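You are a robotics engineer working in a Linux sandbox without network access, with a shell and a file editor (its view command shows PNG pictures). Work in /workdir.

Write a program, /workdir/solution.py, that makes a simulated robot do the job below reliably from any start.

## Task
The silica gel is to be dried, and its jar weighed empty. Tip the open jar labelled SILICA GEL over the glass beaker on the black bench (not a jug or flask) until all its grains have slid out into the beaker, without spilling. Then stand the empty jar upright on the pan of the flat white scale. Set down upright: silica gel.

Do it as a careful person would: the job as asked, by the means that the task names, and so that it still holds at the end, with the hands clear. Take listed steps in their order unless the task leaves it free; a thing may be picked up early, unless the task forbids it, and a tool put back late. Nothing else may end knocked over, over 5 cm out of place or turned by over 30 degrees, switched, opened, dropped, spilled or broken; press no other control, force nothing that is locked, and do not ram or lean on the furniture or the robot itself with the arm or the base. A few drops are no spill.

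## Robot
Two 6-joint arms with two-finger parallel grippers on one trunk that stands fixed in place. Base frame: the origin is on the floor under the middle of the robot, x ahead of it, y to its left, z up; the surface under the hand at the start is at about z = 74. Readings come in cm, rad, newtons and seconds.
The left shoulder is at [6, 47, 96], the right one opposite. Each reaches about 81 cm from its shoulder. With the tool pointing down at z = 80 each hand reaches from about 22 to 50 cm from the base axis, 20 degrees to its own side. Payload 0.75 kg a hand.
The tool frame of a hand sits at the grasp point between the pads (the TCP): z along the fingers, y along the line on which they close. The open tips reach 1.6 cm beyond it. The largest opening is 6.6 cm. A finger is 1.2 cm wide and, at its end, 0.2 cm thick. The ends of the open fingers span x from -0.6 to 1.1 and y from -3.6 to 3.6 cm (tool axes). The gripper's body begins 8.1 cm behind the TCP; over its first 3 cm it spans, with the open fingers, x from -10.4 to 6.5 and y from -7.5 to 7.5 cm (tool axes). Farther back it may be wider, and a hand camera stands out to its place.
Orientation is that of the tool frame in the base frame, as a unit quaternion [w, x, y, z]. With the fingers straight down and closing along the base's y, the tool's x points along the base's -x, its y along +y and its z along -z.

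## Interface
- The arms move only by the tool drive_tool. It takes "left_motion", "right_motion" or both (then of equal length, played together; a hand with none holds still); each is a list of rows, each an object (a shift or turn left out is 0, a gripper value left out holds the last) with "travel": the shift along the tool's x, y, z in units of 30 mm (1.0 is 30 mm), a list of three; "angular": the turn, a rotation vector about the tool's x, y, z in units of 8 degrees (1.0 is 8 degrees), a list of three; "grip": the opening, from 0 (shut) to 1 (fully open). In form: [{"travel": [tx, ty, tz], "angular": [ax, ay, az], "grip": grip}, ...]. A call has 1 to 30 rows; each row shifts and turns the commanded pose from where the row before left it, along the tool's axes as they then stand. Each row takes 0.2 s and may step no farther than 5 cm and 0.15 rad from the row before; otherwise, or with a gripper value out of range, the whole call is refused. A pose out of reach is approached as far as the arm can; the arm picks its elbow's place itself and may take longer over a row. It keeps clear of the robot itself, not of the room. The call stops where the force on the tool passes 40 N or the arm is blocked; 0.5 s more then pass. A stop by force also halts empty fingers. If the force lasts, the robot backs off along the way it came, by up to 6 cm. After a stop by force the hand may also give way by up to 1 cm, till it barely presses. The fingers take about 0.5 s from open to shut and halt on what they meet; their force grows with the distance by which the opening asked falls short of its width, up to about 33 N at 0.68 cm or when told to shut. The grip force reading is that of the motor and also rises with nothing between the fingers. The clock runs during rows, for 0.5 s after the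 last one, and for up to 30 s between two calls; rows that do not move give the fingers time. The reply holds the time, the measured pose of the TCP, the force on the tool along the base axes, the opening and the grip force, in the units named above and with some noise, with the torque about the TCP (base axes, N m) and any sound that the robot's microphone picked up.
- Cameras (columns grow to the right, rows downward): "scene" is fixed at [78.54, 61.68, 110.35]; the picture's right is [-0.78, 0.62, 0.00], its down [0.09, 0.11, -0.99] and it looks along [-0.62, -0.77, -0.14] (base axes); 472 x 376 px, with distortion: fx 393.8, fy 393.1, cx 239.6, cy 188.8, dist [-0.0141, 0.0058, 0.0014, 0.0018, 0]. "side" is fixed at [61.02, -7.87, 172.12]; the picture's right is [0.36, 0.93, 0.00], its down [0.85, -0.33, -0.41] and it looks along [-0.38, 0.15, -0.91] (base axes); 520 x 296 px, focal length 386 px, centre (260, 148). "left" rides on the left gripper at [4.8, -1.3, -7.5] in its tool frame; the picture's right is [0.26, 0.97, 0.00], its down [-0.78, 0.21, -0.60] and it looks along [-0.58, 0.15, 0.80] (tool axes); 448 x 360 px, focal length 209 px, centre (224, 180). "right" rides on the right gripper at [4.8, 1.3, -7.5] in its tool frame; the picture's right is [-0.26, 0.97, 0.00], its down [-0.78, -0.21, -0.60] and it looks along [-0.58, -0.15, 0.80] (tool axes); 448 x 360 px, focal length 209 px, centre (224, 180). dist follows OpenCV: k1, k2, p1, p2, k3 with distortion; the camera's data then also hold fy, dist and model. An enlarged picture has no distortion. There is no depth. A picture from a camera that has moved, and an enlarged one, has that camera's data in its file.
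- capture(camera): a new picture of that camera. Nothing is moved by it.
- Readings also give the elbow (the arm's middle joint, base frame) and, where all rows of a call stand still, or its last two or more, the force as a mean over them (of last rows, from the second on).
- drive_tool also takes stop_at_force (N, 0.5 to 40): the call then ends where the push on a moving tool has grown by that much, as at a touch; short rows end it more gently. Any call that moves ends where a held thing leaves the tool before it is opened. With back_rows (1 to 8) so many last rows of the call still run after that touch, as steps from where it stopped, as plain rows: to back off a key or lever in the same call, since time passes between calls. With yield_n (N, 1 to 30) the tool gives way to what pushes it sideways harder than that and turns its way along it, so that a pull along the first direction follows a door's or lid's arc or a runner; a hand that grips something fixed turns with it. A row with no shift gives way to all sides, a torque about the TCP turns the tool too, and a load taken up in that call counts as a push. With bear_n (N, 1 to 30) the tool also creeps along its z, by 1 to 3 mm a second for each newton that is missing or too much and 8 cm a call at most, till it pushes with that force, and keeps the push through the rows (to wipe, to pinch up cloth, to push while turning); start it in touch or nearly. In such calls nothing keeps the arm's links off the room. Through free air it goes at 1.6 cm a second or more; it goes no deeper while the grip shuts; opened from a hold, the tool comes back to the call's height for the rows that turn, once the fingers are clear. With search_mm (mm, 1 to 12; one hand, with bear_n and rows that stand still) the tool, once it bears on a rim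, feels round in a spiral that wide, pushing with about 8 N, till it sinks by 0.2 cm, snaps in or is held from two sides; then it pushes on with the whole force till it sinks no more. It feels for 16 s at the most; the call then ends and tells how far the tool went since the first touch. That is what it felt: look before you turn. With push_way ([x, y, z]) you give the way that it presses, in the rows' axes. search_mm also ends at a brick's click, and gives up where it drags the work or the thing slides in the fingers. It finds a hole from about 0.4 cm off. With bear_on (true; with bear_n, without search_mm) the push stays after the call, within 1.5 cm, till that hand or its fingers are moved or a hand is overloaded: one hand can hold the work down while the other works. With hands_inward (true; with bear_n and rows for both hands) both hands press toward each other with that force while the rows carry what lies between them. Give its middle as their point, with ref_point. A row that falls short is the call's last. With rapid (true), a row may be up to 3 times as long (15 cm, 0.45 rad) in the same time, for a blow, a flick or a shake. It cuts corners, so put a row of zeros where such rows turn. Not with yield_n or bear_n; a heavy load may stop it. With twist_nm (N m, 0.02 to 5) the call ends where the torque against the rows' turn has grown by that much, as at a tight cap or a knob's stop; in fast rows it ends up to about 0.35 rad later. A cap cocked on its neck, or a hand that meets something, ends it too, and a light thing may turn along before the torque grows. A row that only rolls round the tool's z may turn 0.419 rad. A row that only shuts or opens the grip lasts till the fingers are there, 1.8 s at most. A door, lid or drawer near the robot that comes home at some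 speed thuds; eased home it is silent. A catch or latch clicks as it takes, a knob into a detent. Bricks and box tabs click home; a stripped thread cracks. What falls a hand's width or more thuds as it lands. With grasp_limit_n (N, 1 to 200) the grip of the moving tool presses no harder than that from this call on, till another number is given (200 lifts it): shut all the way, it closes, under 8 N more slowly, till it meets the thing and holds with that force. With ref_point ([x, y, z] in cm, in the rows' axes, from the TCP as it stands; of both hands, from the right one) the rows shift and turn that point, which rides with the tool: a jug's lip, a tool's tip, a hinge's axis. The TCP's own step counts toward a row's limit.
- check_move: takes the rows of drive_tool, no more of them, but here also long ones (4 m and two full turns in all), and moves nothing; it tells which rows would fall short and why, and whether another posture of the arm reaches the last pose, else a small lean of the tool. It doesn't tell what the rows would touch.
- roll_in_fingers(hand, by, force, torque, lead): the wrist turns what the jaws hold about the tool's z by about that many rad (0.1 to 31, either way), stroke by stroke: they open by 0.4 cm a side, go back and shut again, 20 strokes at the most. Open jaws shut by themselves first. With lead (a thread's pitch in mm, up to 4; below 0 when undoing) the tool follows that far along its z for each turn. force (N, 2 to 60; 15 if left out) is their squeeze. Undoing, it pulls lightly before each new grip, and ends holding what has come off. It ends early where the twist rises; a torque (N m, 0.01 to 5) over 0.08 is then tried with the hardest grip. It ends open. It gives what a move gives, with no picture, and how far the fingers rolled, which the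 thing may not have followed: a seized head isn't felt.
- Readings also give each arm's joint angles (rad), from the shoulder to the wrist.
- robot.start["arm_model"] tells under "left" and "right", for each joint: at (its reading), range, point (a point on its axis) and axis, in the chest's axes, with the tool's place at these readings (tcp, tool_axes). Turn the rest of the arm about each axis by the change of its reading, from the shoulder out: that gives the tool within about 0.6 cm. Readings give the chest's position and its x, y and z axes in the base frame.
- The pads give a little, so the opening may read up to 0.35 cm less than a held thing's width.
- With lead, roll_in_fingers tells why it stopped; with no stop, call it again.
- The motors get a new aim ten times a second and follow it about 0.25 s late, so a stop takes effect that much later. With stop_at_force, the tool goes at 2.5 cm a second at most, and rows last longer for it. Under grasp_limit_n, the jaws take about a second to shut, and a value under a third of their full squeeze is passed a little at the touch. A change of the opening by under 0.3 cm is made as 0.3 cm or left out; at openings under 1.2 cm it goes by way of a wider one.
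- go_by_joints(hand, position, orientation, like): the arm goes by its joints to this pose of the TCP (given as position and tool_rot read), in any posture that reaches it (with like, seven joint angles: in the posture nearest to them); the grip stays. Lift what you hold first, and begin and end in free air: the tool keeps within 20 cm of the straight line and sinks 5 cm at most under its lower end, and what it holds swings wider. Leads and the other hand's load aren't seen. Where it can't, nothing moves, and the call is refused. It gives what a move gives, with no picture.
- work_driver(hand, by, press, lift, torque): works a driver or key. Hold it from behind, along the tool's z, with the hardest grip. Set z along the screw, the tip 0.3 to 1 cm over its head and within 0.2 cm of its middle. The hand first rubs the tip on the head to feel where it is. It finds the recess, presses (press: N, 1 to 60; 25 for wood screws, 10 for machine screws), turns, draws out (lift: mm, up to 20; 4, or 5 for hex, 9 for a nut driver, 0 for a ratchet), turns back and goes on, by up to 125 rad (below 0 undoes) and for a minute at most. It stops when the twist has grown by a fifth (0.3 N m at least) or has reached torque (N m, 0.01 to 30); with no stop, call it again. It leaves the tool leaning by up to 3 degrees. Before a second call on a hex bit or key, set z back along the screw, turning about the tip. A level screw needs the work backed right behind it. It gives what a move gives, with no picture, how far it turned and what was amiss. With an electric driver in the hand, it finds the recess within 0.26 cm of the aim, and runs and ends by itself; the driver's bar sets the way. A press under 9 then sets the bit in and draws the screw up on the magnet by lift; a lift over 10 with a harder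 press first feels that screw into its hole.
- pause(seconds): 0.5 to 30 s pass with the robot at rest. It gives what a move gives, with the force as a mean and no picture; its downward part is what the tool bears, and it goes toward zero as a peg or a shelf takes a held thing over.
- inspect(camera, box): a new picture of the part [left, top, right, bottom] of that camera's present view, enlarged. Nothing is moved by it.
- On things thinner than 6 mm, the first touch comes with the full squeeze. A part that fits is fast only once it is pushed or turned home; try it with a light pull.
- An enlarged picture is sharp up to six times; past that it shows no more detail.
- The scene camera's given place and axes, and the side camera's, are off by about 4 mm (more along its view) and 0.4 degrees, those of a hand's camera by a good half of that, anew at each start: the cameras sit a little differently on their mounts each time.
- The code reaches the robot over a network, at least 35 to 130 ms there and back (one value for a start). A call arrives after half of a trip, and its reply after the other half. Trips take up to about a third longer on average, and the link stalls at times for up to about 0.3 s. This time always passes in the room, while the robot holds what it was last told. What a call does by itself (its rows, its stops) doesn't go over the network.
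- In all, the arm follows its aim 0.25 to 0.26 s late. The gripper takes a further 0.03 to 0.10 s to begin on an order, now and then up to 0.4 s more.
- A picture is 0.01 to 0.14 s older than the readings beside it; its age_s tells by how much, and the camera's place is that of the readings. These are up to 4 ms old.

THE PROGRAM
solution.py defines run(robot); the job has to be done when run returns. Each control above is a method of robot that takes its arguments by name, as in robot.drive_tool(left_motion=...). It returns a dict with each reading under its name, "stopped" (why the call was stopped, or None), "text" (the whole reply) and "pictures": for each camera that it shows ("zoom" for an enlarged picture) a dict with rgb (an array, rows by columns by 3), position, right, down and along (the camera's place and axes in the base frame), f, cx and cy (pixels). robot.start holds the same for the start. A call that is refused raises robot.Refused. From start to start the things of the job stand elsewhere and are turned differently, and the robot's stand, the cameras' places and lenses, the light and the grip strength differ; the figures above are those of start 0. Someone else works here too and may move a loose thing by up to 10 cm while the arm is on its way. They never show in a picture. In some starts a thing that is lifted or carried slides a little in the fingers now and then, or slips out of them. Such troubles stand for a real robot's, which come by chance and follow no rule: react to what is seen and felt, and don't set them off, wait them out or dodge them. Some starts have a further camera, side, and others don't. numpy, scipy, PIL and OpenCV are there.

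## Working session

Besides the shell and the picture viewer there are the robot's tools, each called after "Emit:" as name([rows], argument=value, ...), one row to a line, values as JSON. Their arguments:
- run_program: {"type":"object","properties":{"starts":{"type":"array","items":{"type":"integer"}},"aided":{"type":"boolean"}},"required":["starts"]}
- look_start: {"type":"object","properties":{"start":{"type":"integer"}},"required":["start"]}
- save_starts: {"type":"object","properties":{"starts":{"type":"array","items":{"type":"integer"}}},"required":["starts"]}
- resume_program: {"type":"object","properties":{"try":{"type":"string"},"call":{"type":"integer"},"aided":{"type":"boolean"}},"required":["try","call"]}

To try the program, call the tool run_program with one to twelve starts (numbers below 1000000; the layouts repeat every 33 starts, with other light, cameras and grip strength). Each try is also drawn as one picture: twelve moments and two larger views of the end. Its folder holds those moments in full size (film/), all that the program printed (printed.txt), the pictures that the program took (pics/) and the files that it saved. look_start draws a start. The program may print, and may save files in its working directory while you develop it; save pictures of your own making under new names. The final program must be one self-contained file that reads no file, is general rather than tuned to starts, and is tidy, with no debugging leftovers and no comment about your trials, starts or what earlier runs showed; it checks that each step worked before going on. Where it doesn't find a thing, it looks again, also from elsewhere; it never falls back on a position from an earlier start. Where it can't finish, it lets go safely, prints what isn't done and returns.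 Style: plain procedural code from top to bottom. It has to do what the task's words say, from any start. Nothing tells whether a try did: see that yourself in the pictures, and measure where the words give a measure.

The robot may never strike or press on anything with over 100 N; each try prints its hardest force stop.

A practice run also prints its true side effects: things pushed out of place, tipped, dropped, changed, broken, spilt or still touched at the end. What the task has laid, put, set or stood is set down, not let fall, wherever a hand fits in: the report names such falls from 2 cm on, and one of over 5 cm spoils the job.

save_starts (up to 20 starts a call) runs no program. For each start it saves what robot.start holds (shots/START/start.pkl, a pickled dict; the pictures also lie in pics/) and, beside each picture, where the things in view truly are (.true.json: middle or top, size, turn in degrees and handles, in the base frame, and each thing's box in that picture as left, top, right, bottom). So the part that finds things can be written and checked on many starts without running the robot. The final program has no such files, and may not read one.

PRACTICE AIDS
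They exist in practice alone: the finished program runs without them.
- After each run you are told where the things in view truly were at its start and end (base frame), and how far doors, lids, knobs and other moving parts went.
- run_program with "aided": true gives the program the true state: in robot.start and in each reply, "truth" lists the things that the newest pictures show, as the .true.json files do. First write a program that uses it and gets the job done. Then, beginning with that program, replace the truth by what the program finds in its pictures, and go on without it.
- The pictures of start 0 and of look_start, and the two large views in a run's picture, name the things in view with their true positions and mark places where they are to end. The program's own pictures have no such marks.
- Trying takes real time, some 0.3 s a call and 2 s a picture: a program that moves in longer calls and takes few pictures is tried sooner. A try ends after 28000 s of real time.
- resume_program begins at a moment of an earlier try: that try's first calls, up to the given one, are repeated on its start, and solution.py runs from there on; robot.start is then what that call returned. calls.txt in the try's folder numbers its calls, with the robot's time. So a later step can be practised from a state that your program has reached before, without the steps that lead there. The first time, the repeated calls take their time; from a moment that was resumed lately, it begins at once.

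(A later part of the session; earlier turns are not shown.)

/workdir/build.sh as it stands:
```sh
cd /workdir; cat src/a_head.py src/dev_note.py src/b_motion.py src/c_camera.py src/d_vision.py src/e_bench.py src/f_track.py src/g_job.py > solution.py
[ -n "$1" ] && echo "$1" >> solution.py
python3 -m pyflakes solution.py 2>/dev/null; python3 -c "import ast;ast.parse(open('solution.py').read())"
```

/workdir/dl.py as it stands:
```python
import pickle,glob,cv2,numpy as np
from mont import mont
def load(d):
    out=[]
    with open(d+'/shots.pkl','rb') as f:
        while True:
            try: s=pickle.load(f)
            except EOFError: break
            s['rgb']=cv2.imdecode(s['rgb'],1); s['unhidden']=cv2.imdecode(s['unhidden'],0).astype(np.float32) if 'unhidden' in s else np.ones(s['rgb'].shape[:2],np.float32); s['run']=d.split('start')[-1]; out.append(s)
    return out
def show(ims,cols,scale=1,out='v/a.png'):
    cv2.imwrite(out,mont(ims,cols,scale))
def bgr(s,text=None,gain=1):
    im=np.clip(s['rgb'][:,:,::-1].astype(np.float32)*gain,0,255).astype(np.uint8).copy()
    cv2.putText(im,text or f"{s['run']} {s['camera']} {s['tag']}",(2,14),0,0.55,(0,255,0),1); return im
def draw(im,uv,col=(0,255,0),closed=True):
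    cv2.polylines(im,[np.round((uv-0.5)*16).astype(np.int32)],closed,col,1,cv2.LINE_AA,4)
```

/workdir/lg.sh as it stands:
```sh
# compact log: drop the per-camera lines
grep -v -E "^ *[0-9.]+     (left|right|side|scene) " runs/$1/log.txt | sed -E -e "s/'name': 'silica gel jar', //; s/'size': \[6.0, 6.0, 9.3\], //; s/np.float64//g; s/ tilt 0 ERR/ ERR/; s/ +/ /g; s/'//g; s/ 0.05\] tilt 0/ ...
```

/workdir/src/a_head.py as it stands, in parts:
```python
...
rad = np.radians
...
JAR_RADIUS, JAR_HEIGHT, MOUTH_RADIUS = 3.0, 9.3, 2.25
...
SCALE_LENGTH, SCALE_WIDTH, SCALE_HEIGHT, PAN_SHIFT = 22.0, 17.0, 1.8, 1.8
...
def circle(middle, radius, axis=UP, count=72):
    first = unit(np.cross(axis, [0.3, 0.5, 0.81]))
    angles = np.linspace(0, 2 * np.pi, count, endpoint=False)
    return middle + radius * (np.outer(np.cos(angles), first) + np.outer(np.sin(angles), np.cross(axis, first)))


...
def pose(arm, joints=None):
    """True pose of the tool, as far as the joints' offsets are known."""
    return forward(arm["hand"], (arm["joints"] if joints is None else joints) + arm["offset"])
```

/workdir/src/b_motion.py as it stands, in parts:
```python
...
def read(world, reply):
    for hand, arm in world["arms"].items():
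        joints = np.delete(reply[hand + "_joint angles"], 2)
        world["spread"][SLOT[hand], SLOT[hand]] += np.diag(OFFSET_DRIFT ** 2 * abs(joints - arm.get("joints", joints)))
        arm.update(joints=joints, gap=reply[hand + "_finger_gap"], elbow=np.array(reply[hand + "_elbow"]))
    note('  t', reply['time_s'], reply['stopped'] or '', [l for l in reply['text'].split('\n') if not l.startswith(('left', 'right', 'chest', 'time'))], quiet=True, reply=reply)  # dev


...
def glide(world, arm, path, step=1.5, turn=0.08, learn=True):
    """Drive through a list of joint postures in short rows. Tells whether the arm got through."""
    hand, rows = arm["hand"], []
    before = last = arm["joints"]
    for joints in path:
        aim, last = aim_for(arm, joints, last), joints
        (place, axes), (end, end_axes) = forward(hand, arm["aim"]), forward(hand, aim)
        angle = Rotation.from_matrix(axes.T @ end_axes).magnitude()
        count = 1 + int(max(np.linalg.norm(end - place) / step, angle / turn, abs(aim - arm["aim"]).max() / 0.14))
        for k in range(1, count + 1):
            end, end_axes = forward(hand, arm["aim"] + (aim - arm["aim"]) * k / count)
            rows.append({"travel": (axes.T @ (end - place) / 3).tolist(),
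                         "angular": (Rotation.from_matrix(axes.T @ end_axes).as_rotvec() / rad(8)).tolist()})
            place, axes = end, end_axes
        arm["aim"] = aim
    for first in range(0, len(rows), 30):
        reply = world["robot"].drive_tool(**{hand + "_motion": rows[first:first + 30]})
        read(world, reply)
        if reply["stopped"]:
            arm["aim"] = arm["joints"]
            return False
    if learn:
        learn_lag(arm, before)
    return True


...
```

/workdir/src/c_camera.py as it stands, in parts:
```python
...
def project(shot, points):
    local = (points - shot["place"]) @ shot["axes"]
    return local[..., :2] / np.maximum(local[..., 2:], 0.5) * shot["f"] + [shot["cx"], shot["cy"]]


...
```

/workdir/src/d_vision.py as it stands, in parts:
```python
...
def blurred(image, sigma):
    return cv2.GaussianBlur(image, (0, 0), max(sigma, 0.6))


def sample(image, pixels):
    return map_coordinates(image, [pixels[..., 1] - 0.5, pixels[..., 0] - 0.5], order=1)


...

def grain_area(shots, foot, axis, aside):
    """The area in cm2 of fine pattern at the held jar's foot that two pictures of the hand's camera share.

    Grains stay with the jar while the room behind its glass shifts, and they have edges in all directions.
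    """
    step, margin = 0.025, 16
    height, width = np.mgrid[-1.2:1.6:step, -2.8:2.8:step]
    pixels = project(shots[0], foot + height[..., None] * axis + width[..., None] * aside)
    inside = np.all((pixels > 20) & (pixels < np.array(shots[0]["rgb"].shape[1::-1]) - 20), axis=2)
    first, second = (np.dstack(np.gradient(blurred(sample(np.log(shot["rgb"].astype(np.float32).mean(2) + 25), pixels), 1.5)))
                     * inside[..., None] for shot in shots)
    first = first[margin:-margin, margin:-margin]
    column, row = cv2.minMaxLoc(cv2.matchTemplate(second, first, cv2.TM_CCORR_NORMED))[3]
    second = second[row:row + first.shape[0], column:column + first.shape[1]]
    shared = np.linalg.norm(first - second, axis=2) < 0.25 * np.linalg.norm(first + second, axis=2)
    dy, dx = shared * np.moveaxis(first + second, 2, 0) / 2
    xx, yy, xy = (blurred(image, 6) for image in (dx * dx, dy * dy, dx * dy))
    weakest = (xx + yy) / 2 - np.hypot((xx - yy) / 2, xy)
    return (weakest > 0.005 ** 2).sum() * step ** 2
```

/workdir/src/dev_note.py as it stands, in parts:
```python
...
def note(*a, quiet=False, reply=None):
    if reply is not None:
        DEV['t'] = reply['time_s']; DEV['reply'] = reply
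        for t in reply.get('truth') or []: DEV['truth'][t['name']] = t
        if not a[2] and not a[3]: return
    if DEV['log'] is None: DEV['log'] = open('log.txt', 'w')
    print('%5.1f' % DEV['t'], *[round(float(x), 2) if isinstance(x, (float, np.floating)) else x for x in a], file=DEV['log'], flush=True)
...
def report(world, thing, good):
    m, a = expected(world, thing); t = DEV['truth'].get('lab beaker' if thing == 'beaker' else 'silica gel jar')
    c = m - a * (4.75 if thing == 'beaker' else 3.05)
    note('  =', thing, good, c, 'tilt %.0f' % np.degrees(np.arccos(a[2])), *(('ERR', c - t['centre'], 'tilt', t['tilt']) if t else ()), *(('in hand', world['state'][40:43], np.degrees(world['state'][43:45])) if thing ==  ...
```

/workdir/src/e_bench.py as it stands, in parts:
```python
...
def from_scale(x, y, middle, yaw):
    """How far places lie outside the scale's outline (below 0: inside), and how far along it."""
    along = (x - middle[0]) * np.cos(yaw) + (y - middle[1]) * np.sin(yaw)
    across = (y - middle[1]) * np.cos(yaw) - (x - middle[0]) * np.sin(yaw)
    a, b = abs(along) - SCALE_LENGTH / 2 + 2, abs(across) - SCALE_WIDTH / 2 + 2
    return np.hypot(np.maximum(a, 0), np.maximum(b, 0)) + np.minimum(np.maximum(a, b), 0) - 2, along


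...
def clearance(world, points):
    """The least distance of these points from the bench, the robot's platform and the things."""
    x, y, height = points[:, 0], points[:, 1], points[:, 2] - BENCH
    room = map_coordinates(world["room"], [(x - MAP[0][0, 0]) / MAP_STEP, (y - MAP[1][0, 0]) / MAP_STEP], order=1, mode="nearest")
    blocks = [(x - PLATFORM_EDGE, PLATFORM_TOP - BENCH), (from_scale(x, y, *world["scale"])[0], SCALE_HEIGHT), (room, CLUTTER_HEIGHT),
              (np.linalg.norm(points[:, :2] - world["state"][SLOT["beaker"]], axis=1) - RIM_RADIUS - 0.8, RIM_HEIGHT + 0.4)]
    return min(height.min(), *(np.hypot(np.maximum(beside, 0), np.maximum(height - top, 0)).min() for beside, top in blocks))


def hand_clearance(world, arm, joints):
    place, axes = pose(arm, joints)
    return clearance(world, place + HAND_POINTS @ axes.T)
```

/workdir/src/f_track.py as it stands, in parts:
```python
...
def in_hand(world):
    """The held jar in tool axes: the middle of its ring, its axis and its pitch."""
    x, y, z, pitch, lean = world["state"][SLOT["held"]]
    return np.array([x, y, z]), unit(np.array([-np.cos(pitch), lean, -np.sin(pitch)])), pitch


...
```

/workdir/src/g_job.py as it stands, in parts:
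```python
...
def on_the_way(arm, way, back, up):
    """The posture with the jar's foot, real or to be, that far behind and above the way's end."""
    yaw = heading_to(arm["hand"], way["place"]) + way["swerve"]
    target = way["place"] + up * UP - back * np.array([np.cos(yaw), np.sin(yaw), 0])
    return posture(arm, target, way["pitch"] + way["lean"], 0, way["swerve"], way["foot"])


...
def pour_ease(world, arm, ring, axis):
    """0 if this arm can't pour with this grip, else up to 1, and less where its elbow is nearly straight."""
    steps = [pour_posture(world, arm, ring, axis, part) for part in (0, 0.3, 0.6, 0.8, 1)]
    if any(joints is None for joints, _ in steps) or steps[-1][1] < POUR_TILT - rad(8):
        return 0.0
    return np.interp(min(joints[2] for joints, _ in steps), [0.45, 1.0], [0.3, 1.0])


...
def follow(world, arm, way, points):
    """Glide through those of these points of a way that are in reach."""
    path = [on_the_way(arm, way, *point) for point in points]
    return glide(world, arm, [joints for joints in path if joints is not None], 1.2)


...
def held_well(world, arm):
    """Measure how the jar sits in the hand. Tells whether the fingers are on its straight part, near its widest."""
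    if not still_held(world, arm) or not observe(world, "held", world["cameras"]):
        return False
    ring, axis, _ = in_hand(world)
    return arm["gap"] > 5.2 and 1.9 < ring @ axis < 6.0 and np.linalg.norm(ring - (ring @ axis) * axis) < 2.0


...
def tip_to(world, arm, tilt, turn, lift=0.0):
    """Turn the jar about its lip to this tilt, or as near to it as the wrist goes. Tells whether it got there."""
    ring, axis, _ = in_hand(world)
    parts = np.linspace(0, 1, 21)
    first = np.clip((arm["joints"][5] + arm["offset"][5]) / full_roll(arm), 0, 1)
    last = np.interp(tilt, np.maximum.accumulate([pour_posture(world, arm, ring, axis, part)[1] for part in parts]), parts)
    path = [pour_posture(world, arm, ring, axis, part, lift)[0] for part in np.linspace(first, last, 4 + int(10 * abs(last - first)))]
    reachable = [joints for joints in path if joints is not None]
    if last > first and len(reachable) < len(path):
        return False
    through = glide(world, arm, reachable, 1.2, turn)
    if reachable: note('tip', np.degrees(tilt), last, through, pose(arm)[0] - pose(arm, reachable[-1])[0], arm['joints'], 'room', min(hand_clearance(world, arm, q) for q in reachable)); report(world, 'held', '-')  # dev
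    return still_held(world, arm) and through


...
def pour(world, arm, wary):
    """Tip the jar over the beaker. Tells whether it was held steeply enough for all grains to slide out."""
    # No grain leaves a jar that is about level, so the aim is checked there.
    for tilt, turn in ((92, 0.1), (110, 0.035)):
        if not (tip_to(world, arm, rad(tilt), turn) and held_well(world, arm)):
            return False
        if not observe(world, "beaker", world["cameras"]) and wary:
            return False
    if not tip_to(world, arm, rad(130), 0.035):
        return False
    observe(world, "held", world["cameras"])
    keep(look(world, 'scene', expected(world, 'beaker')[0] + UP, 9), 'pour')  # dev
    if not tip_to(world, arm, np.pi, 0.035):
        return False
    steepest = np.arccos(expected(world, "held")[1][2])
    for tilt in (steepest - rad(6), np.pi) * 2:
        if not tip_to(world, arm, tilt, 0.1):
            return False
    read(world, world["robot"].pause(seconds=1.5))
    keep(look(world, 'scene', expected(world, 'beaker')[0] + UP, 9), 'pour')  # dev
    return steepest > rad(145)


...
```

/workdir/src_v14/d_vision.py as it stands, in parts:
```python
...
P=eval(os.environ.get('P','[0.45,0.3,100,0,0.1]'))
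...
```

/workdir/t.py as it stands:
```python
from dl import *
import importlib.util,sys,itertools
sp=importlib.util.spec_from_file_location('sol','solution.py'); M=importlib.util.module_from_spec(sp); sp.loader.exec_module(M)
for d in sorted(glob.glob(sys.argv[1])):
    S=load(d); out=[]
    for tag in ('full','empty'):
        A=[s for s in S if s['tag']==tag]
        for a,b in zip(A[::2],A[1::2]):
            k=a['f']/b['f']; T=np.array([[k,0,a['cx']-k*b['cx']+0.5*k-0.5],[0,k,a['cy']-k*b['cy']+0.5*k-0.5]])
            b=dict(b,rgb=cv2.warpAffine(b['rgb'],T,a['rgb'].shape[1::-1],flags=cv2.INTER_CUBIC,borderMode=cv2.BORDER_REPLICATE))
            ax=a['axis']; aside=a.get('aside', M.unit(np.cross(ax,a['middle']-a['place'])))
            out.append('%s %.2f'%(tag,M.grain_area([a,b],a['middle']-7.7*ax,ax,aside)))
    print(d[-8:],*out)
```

View /workdir/v/a.png

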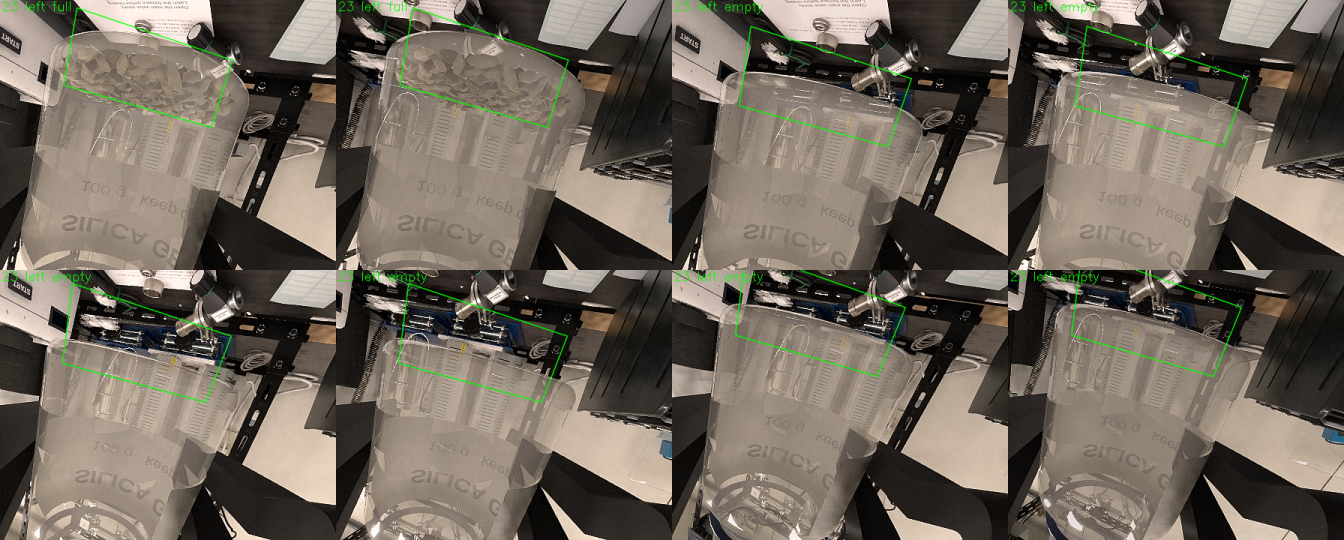

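```bash
cd /workdir && python3 - <<'EOF'
s=open('src/d_vision.py').read()
s=s[:s.index('def grain_area')]+'''def grain_area(shots, foot, axis, aside):
    """The area in cm2 of fine pattern at the held jar's foot that two pictures of the hand's camera share.

    Grains stay with the jar while the room behind its glass shifts, and they have edges in all directions.
    """
    step, margin = 0.025, 16
    height, width = np.mgrid[-1.2:1.8:step, -2.8:2.8:step]
    pixels = project(shots[0], foot + height[..., None] * axis + width[..., None] * aside)
    inside = np.zeros(shots[0]["rgb"].shape[:2], np.float32)
    heap = np.vstack([circle(foot + level * axis, JAR_RADIUS - 0.6, axis) for level in (0.3, 1.4)])
    cv2.fillConvexPoly(inside, cv2.convexHull(project(shots[0], heap).astype(np.int32)), 1)
    first, second = (np.dstack(np.gradient(blurred(sample(np.log(shot["rgb"].astype(np.float32).mean(2) + 25), pixels), 1.5)))
                     for shot in shots)
    first, second = (slope / np.maximum(1, np.linalg.norm(slope, axis=2, keepdims=True) / 0.015) for slope in (first, second))
    first = (first * sample(cv2.erode(inside, np.ones((15, 15)), borderValue=0), pixels)[..., None])[margin:-margin, margin:-margin]
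    column, row = cv2.minMaxLoc(cv2.matchTemplate(second, first, cv2.TM_CCORR))[3]
    second = second[row:row + first.shape[0], column:column + first.shape[1]]
    shared = np.linalg.norm(first - second, axis=2) < 0.25 * np.linalg.norm(first + second, axis=2)
    dy, dx = shared * np.moveaxis(first + second, 2, 0) / 2
    xx, yy, xy = (blurred(image, 6) for image in (dx * dx, dy * dy, dx * dy))
    weakest = (xx + yy) / 2 - np.hypot((xx - yy) / 2, xy)
    return (weakest > 0.004 ** 2).sum() * step ** 2
'''
open('src/d_vision.py','w').write(s)
EOF
sh build.sh; python3 t.py 'runs/014*';python3 t.py 'runs/022*'; sh lg.sh 022_start10 140 | grep -v "= beaker" | grep -v -E "held - |way in|= jar|SEARCH| down [1-6]|scale" | head -120
```

```text
4_start1 full 3.06 empty 0.01
_start10 full 7.14 empty 0.04
_start11 full 5.67 empty 0.00
_start14 full 6.02 empty 0.00
_start16 full 6.19 empty 0.00
4_start2 full 7.19 empty 0.00
_start23 full 0.90 full 3.83 empty 2.92 empty 0.00
_start27 full 6.05 empty 0.00
_start28 full 7.90 empty 0.00
_start31 full 0.00 full 3.83 empty 0.00
4_start7
4_start8 full 8.09 empty 0.00
_start10 full 9.33 full 5.02 empty 0.00
_start16 full 8.14 empty 0.00
_start23 full 6.59 empty 0.00 empty 0.75 empty 0.37
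_start24 full 6.89 empty 0.00
_start29 full 8.79 empty 0.00
_start31 full 7.86 empty 0.00
2_start5 full 7.39 empty 0.00
2_start7 full 7.71 empty 0.00
 17.0 grip right [ 26. -45.] 5.18 True offsets [ 0.95 -0.16 0.22 -1.52 -0.46 0.39]
 35.7 gap 5.81 {centre: [53.6, -9.1, 78.7], yaw: 88.0, tilt: 0, foot_top_z: [74.0, 83.3]}
 39.9 = held 2.76 [46.99 -8.47 94.56] tilt 1 ERR [-0.41 -0.07 -0.04] tilt 1 in hand [-2.95 0.04 -1.6 ] [25.21 0.34]
 39.9 refused
 44.5 = held 3.62 [52.7 2.57 93.31] tilt 5 ERR [-0.3 0.07 0.11] tilt 8 in hand [-1.8 0.05 -1.68] [30.43 0.81]
 48.4 grain area 8.99
 49.5 = held 3.64 [53.02 2.92 93.88] tilt 4 ERR [-0.28 0.12 0.18] tilt 5 in hand [-1.61 0.06 -1.69] [34.22 1.21]
 58.9 tip 92.0 0.64 True [-0.13 -0.07 -0.42] [ 0.91 0.88 1.21 0.04 -0.19 1.86] room 0.93
 58.9 = held 2.51 [48.55 11.06 89.54] tilt 92 ERR [-0.35 -0.14 -0.16] tilt 92 in hand [-1.46 0.07 -1.61] [33.34 0.85]
 64.4 tip 110.0 0.74 True [ 0.01 -0.17 -0.15] [ 0.89 0.88 1.27 0.02 -0.37 2.19] room 0.84
 64.4 = held 1.83 [49.52 9.97 90.89] tilt 110 ERR [-0.28 -0.03 -0.11] tilt 110 in hand [-1.39 0.06 -1.65] [35.78 0.49]
 68.9 tip 130.0 0.87 True [-0.06 0.08 0.24] [ 0.87 0.94 1.3 0.03 -0.61 2.54] room 0.75
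 68.9 = held 1.89 [50.43 8.69 90.41] tilt 129 ERR [-0.27 -0.01 -0.09] tilt 130 in hand [-1.41 0.03 -1.66] [37.49 0.07]
 78.5 tip 0.0 0.0 True [-0.08 -0.1 -0.51] [0.8 0.72 1.1 0.02 0.44 0.02] room 2.04
 79.7 = held 3.61 [52.69 3.09 92.99] tilt 12 ERR [-0.21 0.09 0.19] tilt 10 in hand [-1.58 0.02 -1.68] [37.74 0.09]
 79.7 goal {place: array([52., -6., 74.]), pitch: (0.6586607009192211), foot: array([4.51, 0.01, 3.04]), lean: (0.0), swerve: (0.0), merit: 
 86.8 = held 3.7 [52.03 -6.13 84.82] tilt 1 ERR [-0.27 0.07 0.12] tilt 1 in hand [-1.37 0.01 -1.71] [36.86 0.51]
 93.7 = held 3.66 [52.06 -6.19 80.77] tilt 1 ERR [-0.24 -0.09 -0.03] tilt 2 in hand [-1.37 0.04 -1.75] [37.05 0.95]
 97.1 down 0.75 [-0.04 -0. 0.02] [-8.0, -7.7, 5.9] [74.7, 84.2] 1
 98.1 down 0.0 [-0.04 0.16 0.16] [-11.0, -7.7, 6.5] [74.0, 83.5] 2
 99.0 down -0.75 [0.17 0.39 0.79] [-10.1, -8.1, 9.3] [74.0, 83.4] 1
102.0 open [ 0.23 0.01 -0.01] {centre: [52.6, -5.5, 78.6], yaw: 146.0, tilt: 0, foot_top_z: [74.0, 83.3]}
106.3 left {centre: [52.6, -5.5, 78.6], yaw: 146.0, tilt: 0, foot_top_z: [74.0, 83.3]}
113.3 grip right [ 26. -25.] 5.24 True offsets [ 0.92 -0.37 0.85 -1.42 -1.42 -0.56]
129.7 gap 5.73 {centre: [52.6, -5.7, 78.7], yaw: 146.0, tilt: 0, foot_top_z: [74.0, 83.3]}
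133.8 = held 3.53 [46.54 -7.36 91.06] tilt 5 ERR [-0.36 -0.06 0.06] tilt 7 in hand [-0.59 -0.04 -0.5 ] [31.84 -1.48]
137.9 = held 3.65 [52.19 -5.65 84.3 ] tilt 3 ERR [-0.21 0.05 -0. ] tilt 4 in hand [-0.59 -0.11 -0.45] [33.8 -2.02]
144.8 = held 3.59 [52.4 -5.51 81.14] tilt 3 ERR [-0.2 -0.01 0.04] tilt 4 in hand [-0.54 -0.09 -0.45] [34.37 -2.21]
148.2 down 0.75 [ 0.03 -0.14 -0.06] [2.9, 1.7, 5.7] [74.5, 84.3] 4
149.2 down 0.0 [0.1 0.13 0.33] [-9.1, -8.9, 6.2] [74.1, 83.7] 3
150.2 down -0.75 [0.34 0.3 0.96] [-10.5, -9.3, 9.3] [73.9, 83.6] 3
151.9 open [ 0.24 0.11 -0.07] {centre: [52.7, -5.2, 78.7], yaw: 173.0, tilt: 0, foot_top_z: [74.0, 83.3]}
156.5 left {centre: [52.7, -5.2, 78.6], yaw: 174.0, tilt: 0, foot_top_z: [74.0, 83.3]}
163.3 grip right [ 26. -25.] 5.24 True offsets [ 0.88 -0.35 0.79 -1.31 -1.43 -0.29]
179.9 gap 5.77 {centre: [52.8, -5.2, 78.7], yaw: 174.0, tilt: 0, foot_top_z: [74.0, 83.3]}
184.1 = held 3.53 [46.49 -7.03 90.68] tilt 3 ERR [-0.31 -0.03 0.08] tilt 3 in hand [-0.29 -0.03 -0.54] [29.75 -0.76]
188.3 = held 3.65 [52.66 -5.39 84.37] tilt 2 ERR [-0.14 0.01 0.07] tilt 1 in hand [-0.3 -0.05 -0.52] [31.26 -0.9 ]
195.0 = held 3.57 [52.57 -5.4 80.98] ERR [-0.23 -0. -0.02] tilt 1 in hand [-0.18 -0.06 -0.53] [30.8 -1.02]
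198.4 down 0.75 [ 0.04 -0.08 -0.08] [-10.3, -8.0, 6.8] [74.7, 84.1] 1
199.3 down 0.0 [ 0.06 -0.02 0.2 ] [-7.4, -4.8, 5.8] [74.1, 83.5] 1
200.3 down -0.75 [0.21 0.11 0.72] [-10.7, -8.5, 9.9] [74.0, 83.4] 1
202.1 open [ 0.13 -0.02 -0.23] {centre: [52.9, -5.1, 78.6], yaw: -157.0, tilt: 0, foot_top_z: [74.0, 83.3]}
206.7 left {centre: [52.9, -5.1, 78.6], yaw: -157.0, tilt: 0, foot_top_z: [74.0, 83.3]}
213.5 grip right [32. 0.] 5.16 True offsets [ 0.87 -0.29 0.71 -1.34 -1.44 -0.28]
230.9 gap 5.73 {centre: [53.1, -5.3, 78.7], yaw: -157.0, tilt: 0, foot_top_z: [74.0, 83.3]}
234.9 = held 3.51 [48.04 -9.09 90.64] tilt 8 ERR [-0.36 -0.09 0.04] tilt 12 in hand [ 0.28 -0.03 -0.61] [40.04 1.67]
240.2 = held 3.59 [53.02 -5.28 84.51] tilt 4 ERR [-0.18 -0.08 0.11] tilt 5 in hand [ 0.32 -0.02 -0.55] [43.69 2.37]
247.0 = held 3.48 [52.89 -4.91 81.16] tilt 3 ERR [-0.11 -0.01 0.06] tilt 2 in hand [ 0.21 -0.01 -0.56] [44.9 2.28]
250.3 down 0.75 [0.13 0.21 0.43] [-5.1, -6.0, 5.2] [75.0, 84.4] 1
251.9 down 0.0 [ 0.01 -0.13 0.06] [-6.6, -5.8, 5.2] [74.0, 83.4] 1
252.9 down -0.75 [0.19 0.14 0.83] [-8.0, -9.1, 8.5] [74.0, 83.4] 1
254.7 open [0.05 0.19 0.03] {centre: [53.0, -4.8, 78.6], yaw: -168.0, tilt: 0, foot_top_z: [74.0, 83.3]}
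259.1 left {centre: [53.0, -4.8, 78.6], yaw: -168.0, tilt: 0, foot_top_z: [74.0, 83.3]}
267.1 grip right [32. 0.] 5.16 True offsets [ 0.84 -0.24 0.66 -1.48 -1.47 -0.67]
283.3 gap 5.89 {centre: [52.9, -4.8, 78.7], yaw: -168.0, tilt: 1, foot_top_z: [74.0, 83.4]}
286.3 t 286.3 stopped in row 9 (right hand): the held thing left the tool; the commanded pose is now the measured one [stopped in row 9 (rig
286.3 = held 2.87 [52.49 -4.94 79.42] tilt 1 ERR [-0.21 0.06 0.12] tilt 1 in hand [1.73 0.02 1.15] [32.58 -0.04]
289.9 = held 3.54 [52.95 -4.97 84.6 ] tilt 1 ERR [-0.25 0.13 0.2 ] tilt 1 in hand [ 1.58 -0.06 0.97] [33.7 -0.24]
292.9 = held 3.53 [53. -4.85 84.77] tilt 1 ERR [-0.2 0.05 -0.03] tilt 1 in hand [ 1.84 -0.12 1.01] [33.75 -0.51]
298.9 = held 3.56 [52.79 -4.78 80.82] tilt 1 ERR [-0.11 -0.08 -0.08] tilt 2 in hand [ 1.92 -0.05 1.05] [33.66 -0.68]
302.3 down 0.75 [ 0.22 -0.16 0.12] [-0.4, 1.1, 4.9] [74.8, 84.3] 1
303.3 down 0.0 [0.06 0.03 0.07] [1.2, 0.6, 3.6] [74.1, 83.6] 2
304.2 down -0.75 [0.08 0.12 0.63] [-8.6, -6.7, 8.9] [73.9, 83.5] 1
305.0 down -1.5 [0.42 0.49 1.48] [-10.7, -9.1, 11.2] [73.9, 83.6] 4
307.0 open [0.25 0.34 0.03] {centre: [52.8, -4.5, 78.6], yaw: -167.0, tilt: 0, foot_top_z: [74.0, 83.3]}
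311.6 left {centre: [52.8, -4.5, 78.6], yaw: -167.0, tilt: 0, foot_top_z: [74.0, 83.3]}
318.2 grip right [ 26. -15.] 5.13 True offsets [ 0.79 0. 0.47 -1.41 -1.44 -0.71]
334.2 gap 5.69 {centre: [52.9, -4.5, 78.7], yaw: -167.0, tilt: 0, foot_top_z: [74.0, 83.3]}
338.4 = held 3.53 [47.28 -7.22 93.47] tilt 2 ERR [-0.22 -0.02 -0.03] tilt 2 in hand [-2.92 0.03 -1.48] [24.8 0.15]
338.4 refused
341.9 = held 3.58 [53.13 2.88 93.68] tilt 1 ERR [-0.17 0.08 0.08] tilt 0 in hand [-2.88 0.02 -1.41] [24.89 0.43]
345.4 grain area 0.08
346.7 = held 3.61 [52.98 2.75 93.69] tilt 2 ERR [-0.12 0.05 -0.01] tilt 2 in hand [-2.81 0.08 -1.46] [25.03 0.35]
356.1 tip 92.0 0.6 True [ 0.03 -0.06 0.12] [ 0.93 0.86 1.27 0.04 -0.27 1.72] room 1.15
356.1 = held 2.66 [48.1 10.53 89.97] tilt 91 ERR [-0.1 0.23 0.17] tilt 90 in hand [-2.94 0.11 -1.29] [24.49 -0. ]
361.5 tip 110.0 0.71 True [ 0.07 -0.01 0.22] [ 0.92 0.87 1.29 0.02 -0.37 2.09] room 1.26
361.5 = held 1.67 [48.6 9.67 90.23] tilt 111 ERR [-0.3 0.07 0.43] tilt 110 in hand [-2.87 0.07 -1.52] [23.55 -0.07]
366.1 tip 130.0 0.83 True [-0.17 0.03 -0.19] [ 0.89 0.89 1.32 0.02 -0.5 2.44] room 1.49
366.1 = held 1.77 [49.6 8.66 90.09] tilt 129 ERR [-0.2 0.06 0.59] tilt 128 in hand [-2.72 0.09 -1.62] [26.1 -0.69]
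371.2 tip 180.0 1.0 True [ 0.12 -0.06 0.11] [ 0.86 0.92 1.36 0.03 -0.74 2.91] room 1.9
373.0 tip 147.83 0.95 True [-0.18 0.04 -0.13] [ 0.87 0.92 1.35 0.01 -0.69 2.8 ] room 1.91
375.0 tip 180.0 1.0 True [-0.12 0.1 -0.14] [ 0.87 0.93 1.36 0.03 -0.75 2.92] room 1.9
376.8 tip 147.83 0.95 True [-0.11 0.08 0.13] [ 0.87 0.91 1.35 0.02 -0.67 2.79] room 1.9
378.6 tip 180.0 1.0 True [ 0.03 -0.01 0.14] [ 0.86 0.92 1.36 0.02 -0.75 2.93] room 1.9
389.2 tip 0.0 0.0 True [-0.1 0.04 -0.07] [ 0.81 0.69 1.3 -0.04 0.06 0.06] room 1.9
390.0 = held 3.56 [53.36 3.03 94.53] tilt 3 ERR [-0.14 0.03 -0.07] tilt 3 in hand [-3.14 0.05 -1.29] [23.33 0.06]
393.3 grain area 0.14
393.3 goal {place: array([ 36.8, -22. , 75.8]), pitch: (0.40718723445398314), foot: array([3.93, 0.04, 1.75]), lean: (0.0), swerve: (0.0), m
399.5 = held 2.76 [ 36.58 -21.94 86.63] tilt 2 ERR [-0.12 -0.34 -0.27] tilt 3 in hand [-2.5 0.07 -1.51] [24.18 0.61]
405.7 = held 2.76 [ 36.75 -21.96 82.8 ] tilt 1 ERR [-0.05 -0.36 -0.1 ] tilt 1 in hand [-2.65 0.11 -1.53] [24.58 1.25]
409.0 down 0.75 [-0.07 0.01 -0.03] [-3.5, -3.5, 9.0] [76.6, 86.0] 1
410.1 down 0.0 [-0.04 0.02 -0.04] [-5.1, -2.6, 10.0] [75.8, 85.2] 1
411.1 down -0.75 [0.22 0.23 0.58] [-4.9, -5.5, 15.8] [75.8, 85.1] 0
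412.0 down -1.5 [0.53 0.44 1.32] [-7.4, -6.0, 24.1] [75.8, 85.1] 0
414.1 open [ 0.21 0.22 -0.1 ] {centre: [37.5, -21.1, 80.4], yaw: -156.0, tilt: 0, foot_top_z: [75.8, 85.1]}
418.5 left {centre: [37.5, -21.1, 80.4], yaw: -156.0, tilt: 0, foot_top_z: [75.8, 85.1]}
421.3 offsets [ 2.63 0.53 0.07 -4.96 -1.75 5.52 0.63 -0.42 0.63 -1.57 -1.27 -0.76]
```

```bash
cd /workdir && python3 - <<'EOF'
def sub(path, old, new, count=1):
    s = open(path).read()
    assert old in s, (path, old)
    open(path, 'w').write(s.replace(old, new, count))
p='src/g_job.py'
sub(p,'''    reachable = [joints for joints in path if joints is not None]
    if last > first and len(reachable) < len(path):
        return False
    through = glide(world, arm, reachable, 1.2, turn)
    if reachable: note('tip', np.degrees(tilt), last, through, pose(arm)[0] - pose(arm, reachable[-1])[0], arm['joints'], 'room', min(hand_clearance(world, arm, q) for q in reachable)); report(world, 'held', '-')  # dev
''','''    through = glide(world, arm, path, 1.2, turn)
    ok = [q for q in path if q is not None]  # dev
    if ok: note('tip', np.degrees(tilt), last, through, len(path) - len(ok), pose(arm)[0] - pose(arm, ok[-1])[0], arm['joints'], 'room', min(hand_clearance(world, arm, q) for q in ok)); report(world, 'held', '-')  # dev
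''')
sub(p,'''    path = [on_the_way(arm, way, *point) for point in points]
    return glide(world, arm, [joints for joints in path if joints is not None], 1.2)
''','''    return glide(world, arm, [on_the_way(arm, way, *point) for point in points], 1.2)
''')
sub(p,'''        if not (tip_to(world, arm, rad(tilt), turn) and held_well(world, arm)):''','''        if not (tip_to(world, arm, rad(tilt), turn) and held_well(world, arm) and pour_ease(world, arm, *in_hand(world)[:2])):''')
p='src/b_motion.py'
sub(p,'''    """Drive through a list of joint postures in short rows. Tells whether the arm got through."""''','''    """Drive in short rows through a list of joint postures, less those that are None. Tells whether the arm got through."""''')
sub(p,'''    for joints in path:
''','''    for joints in (joints for joints in path if joints is not None):
''')
sub('src/e_bench.py','(from_scale(x, y, *world["scale"])[0], SCALE_HEIGHT), (room','(from_scale(x, y, *world["scale"])[0] - 1.0, SCALE_HEIGHT), (room')
EOF
sh build.sh
cat > endshow.py <<'EOF'
from dl import *
import sys
ims=[]
for d in sorted(glob.glob(sys.argv[1])):
    S=load(d); P=[s for s in S if s['tag']=='pour']; E=[s for s in S if s['tag']=='end']
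    for s in P[-2:-1]+E[:2]:
        im=cv2.resize(bgr(s,' ',1.15),(260,200)); cv2.putText(im,s['run'],(2,14),0,0.5,(0,255,0),1); ims.append(im)
show(ims,6)
EOF
python3 endshow.py 'runs/022_*'; sh lg.sh 022_start31 140 | grep -v "= beaker" | grep -v -E "held - |way in|= jar|SEARCH| down [1-6]|scale" | head -24; grep -c SURPRISED runs/022*/log.txt; grep -h -E "= beaker [01]\.[0-9]* " runs/022*/log.txt | cut -c1-90 | head -40
```

```text
 17.3 grip right [32. 0.] 4.7 True offsets [-0.38 0.16 -0.17 0.67 -0.1 -2.63]
 35.3 gap 5.7 {centre: [44.1, -0.1, 78.7], yaw: 96.0, tilt: 1, foot_top_z: [74.0, 83.4]}
 39.5 = held 3.59 [40.58 -5.09 93.55] tilt 11 ERR [ 0.18 -0.19 0.15] tilt 14 in hand [-1.25 0.02 -1.45] [41.75 0.73]
 39.5 goal {place: array([40., -2., 74.]), pitch: (0.7287157850148366), foot: array([ 4.49, -0.08, 3.67]), lean: (0.0), swerve: (0.0), merit
 46.8 = held 3.62 [39.73 -2. 83.94] tilt 5 ERR [ 0.23 -0.1 0.14] tilt 7 in hand [-0.58 -0. -1.18] [46.4 0.76]
 53.6 = held 2.82 [40.06 -1.75 81.3 ] tilt 2 ERR [ 0.26 -0.05 0.1 ] tilt 3 in hand [-0.62 -0.01 -1.21] [48.27 0.45]
 57.5 down 0.75 [-0.08 0.02 0.14] [0.0, 2.7, 3.5] [74.6, 84.2] 2
 58.7 down 0.0 [0.04 0.18 0.35] [-7.9, -10.4, 3.9] [74.1, 83.5] 0
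 60.1 down -0.75 [0.16 0.34 1.06] [1.9, 2.2, 10.0] [74.0, 83.4] 1
 63.0 open [0.23 0.25 0.11] {centre: [40.0, -1.5, 78.6], yaw: 99.0, tilt: 0, foot_top_z: [74.0, 83.3]}
 67.5 left {centre: [40.0, -1.5, 78.6], yaw: 99.0, tilt: 0, foot_top_z: [74.0, 83.3]}
 74.5 grip right [ 26. -45.] 5.18 True offsets [-0.33 -0.35 0.7 0.74 -0.99 -3.54]
 92.0 gap 5.8 {centre: [40.1, -1.5, 78.7], yaw: 98.0, tilt: 0, foot_top_z: [74.0, 83.3]}
 96.0 = held 3.76 [34.27 -2.5 93.98] tilt 1 ERR [ 0.07 -0.2 -0.02] tilt 1 in hand [-3.15 0.03 -1.57] [25.92 0.01]
 96.0 refused
100.6 = held 3.62 [49.14 6.29 93.84] tilt 1 ERR [ 0.14 -0.21 0.04] tilt 0 in hand [-3.09 0.06 -1.57] [25.57 0.18]
104.3 grain area 7.59
105.4 = held 3.63 [49.38 6.51 94.24] tilt 3 ERR [ 0.08 -0.19 0.14] tilt 3 in hand [-3.09 0.07 -1.58] [25.42 0.42]
113.4 tip 92.0 0.6 True [ 0.08 -0.16 -0.19] [ 1.02 0.87 1.25 -0.01 -0.27 1.76] room 1.28
113.4 = held 2.83 [43.89 13.56 89.72] tilt 91 ERR [ 0.19 -0.04 0.22] tilt 89 in hand [-2.99 0.06 -1.5 ] [25.86 -0.42]
119.3 tip 110.0 0.71 True [-0.09 -0.13 -0.17] [ 1.01 0.88 1.27 0. -0.37 2.11] room 1.23
119.3 = held 2.58 [44.73 12.75 89.7 ] tilt 110 ERR [ 0.13 -0.15 0.2 ] tilt 108 in hand [-3.09 0.03 -1.54] [24.71 -0.31]
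124.1 tip 130.0 0.83 True [ 0.16 -0.07 -0.21] [ 0.98 0.9 1.3 -0.02 -0.5 2.5 ] room 1.62
124.1 = held 0.92 [45.91 11.69 90.17] tilt 131 ERR [ 0.01 -0.21 0.27] tilt 129 in hand [-2.97 0.08 -1.55] [22.94 -0.32]
runs/022_start10/log.txt:0
runs/022_start16/log.txt:0
runs/022_start23/log.txt:0
runs/022_start24/log.txt:0
runs/022_start29/log.txt:0
runs/022_start31/log.txt:0
runs/022_start5/log.txt:0
runs/022_start7/log.txt:0
 58.9   = beaker 1.17 [50.3   5.35 78.75] tilt 0 ERR [-0.3   0.25  0.05] tilt 0
 64.4   = beaker 0.72 [50.28  5.28 78.75] tilt 0 ERR [-0.32  0.18  0.05] tilt 0
356.1   = beaker 0.68 [50.46  5.36 78.75] tilt 0 ERR [-0.14  0.26  0.05] tilt 0
361.5   = beaker 0.68 [50.47  5.36 78.75] tilt 0 ERR [-0.13  0.26  0.05] tilt 0
 56.4   = beaker 1.43 [51.38 13.26 78.75] tilt 0 ERR [0.38 0.16 0.05] tilt 0
 61.2   = beaker 1.34 [51.39 13.26 78.75] tilt 0 ERR [0.39 0.16 0.05] tilt 0
 56.1   = beaker 1.19 [45.6  17.4  78.75] tilt 0 ERR [ 0.9  -0.1   0.05] tilt 0
 60.7   = beaker 1.22 [45.6  17.39 78.75] tilt 0 ERR [ 0.9  -0.11  0.05] tilt 0
102.1   = beaker 0.71 [45.63 17.34 78.75] tilt 0 ERR [ 0.93 -0.16  0.05] tilt 0
106.7   = beaker 1.25 [45.61 17.33 78.75] tilt 0 ERR [ 0.91 -0.17  0.05] tilt 0
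146.2   = beaker 0.72 [45.6  17.28 78.75] tilt 0 ERR [ 0.9  -0.22  0.05] tilt 0
150.9   = beaker 1.26 [45.59 17.29 78.75] tilt 0 ERR [ 0.89 -0.21  0.05] tilt 0
184.1   = beaker 1.66 [45.63 17.28 78.75] tilt 0 ERR [ 0.93 -0.22  0.05] tilt 0
 16.6   = beaker 1.45 [42.81 17.47 78.75] tilt 0 ERR [-0.29  0.07  0.05] tilt 0
 23.6   = beaker 1.45 [42.75 17.51 78.75] tilt 0 ERR [-0.35  0.11  0.05] tilt 0
 27.1   = beaker 1.5 [42.71 17.56 78.75] tilt 0 ERR [-0.39  0.16  0.05] tilt 0
 56.4   = beaker 0.68 [42.6  17.6  78.75] tilt 0 ERR [-0.5   0.2   0.05] tilt 0
 60.9   = beaker 0.66 [42.61 17.61 78.75] tilt 0 ERR [-0.49  0.21  0.05] tilt 0
  4.1   = beaker 0.71 [ 49.53 -18.18  78.75] tilt 0 ERR [ -3.07 -51.08   0.05] tilt 0
 25.9   = beaker 1.69 [52.14 33.29 78.75] tilt 0 ERR [-0.46  0.39  0.05] tilt 0
 57.1   = beaker 1.54 [52.09 33.32 78.75] tilt 0 ERR [-0.51  0.42  0.05] tilt 0
 62.0   = beaker 0.88 [52.11 33.32 78.75] tilt 0 ERR [-0.49  0.42  0.05] tilt 0
113.4   = beaker 1.27 [46.73  8.6  78.75] tilt 0 ERR [-0.07 -0.2   0.05] tilt 0
119.3   = beaker 0.67 [46.72  8.6  78.75] tilt 0 ERR [-0.08 -0.2   0.05] tilt 0
 52.0   = beaker 0.78 [45.04 18.68 78.75] tilt 0 ERR [0.34 0.78 0.05] tilt 0
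 56.5   = beaker 0.75 [45.03 18.69 78.75] tilt 0 ERR [0.33 0.79 0.05] tilt 0
 19.8   = beaker 1.66 [48.85 28.34 78.75] tilt 0 ERR [-0.05 -0.06  0.05] tilt 0
 26.6   = beaker 1.62 [48.84 28.32 78.75] tilt 0 ERR [-0.06 -0.08  0.05] tilt 0
 29.2   = beaker 1.66 [48.86 28.31 78.75] tilt 0 ERR [-0.04 -0.09  0.05] tilt 0
 55.7   = beaker 1.53 [48.89 28.23 78.75] tilt 0 ERR [-0.01 -0.17  0.05] tilt 0
 60.8   = beaker 0.85 [48.86 28.23 78.75] tilt 0 ERR [-0.04 -0.17  0.05] tilt 0
```

View /workdir/v/a.png

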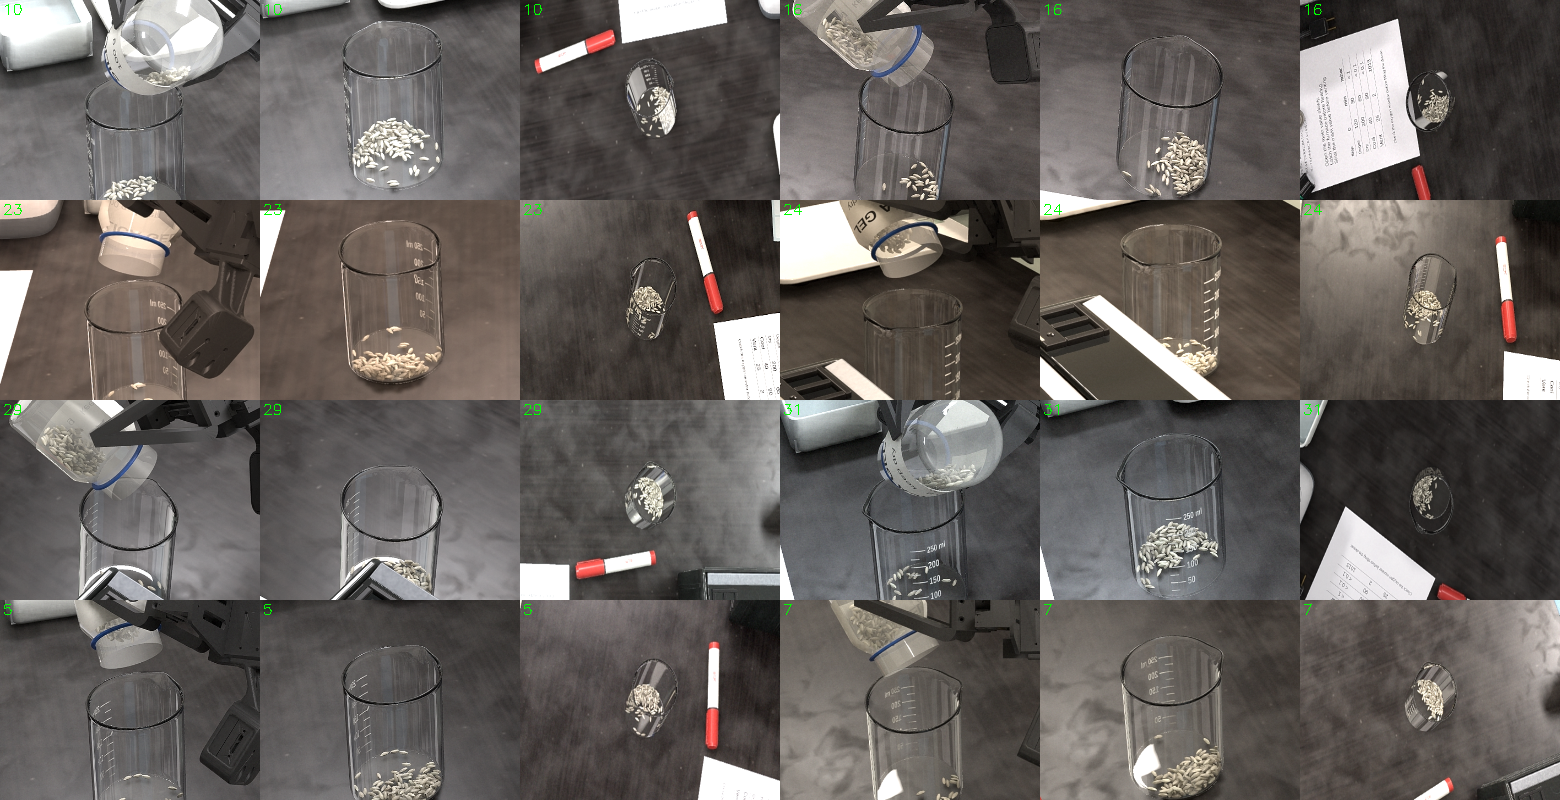

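```bash
cd /workdir && sh build.sh "DEV['hide']=['side']"; python3 -c "
L=[3,4,6,9,12,13,15,17,18,19,20,21]
print([l+33*(40+7*i) for i,l in enumerate(L)])"
```

```text
[1323, 1555, 1788, 2022, 2256, 2488, 2721, 2954, 3186, 3418, 3650, 3882]
```

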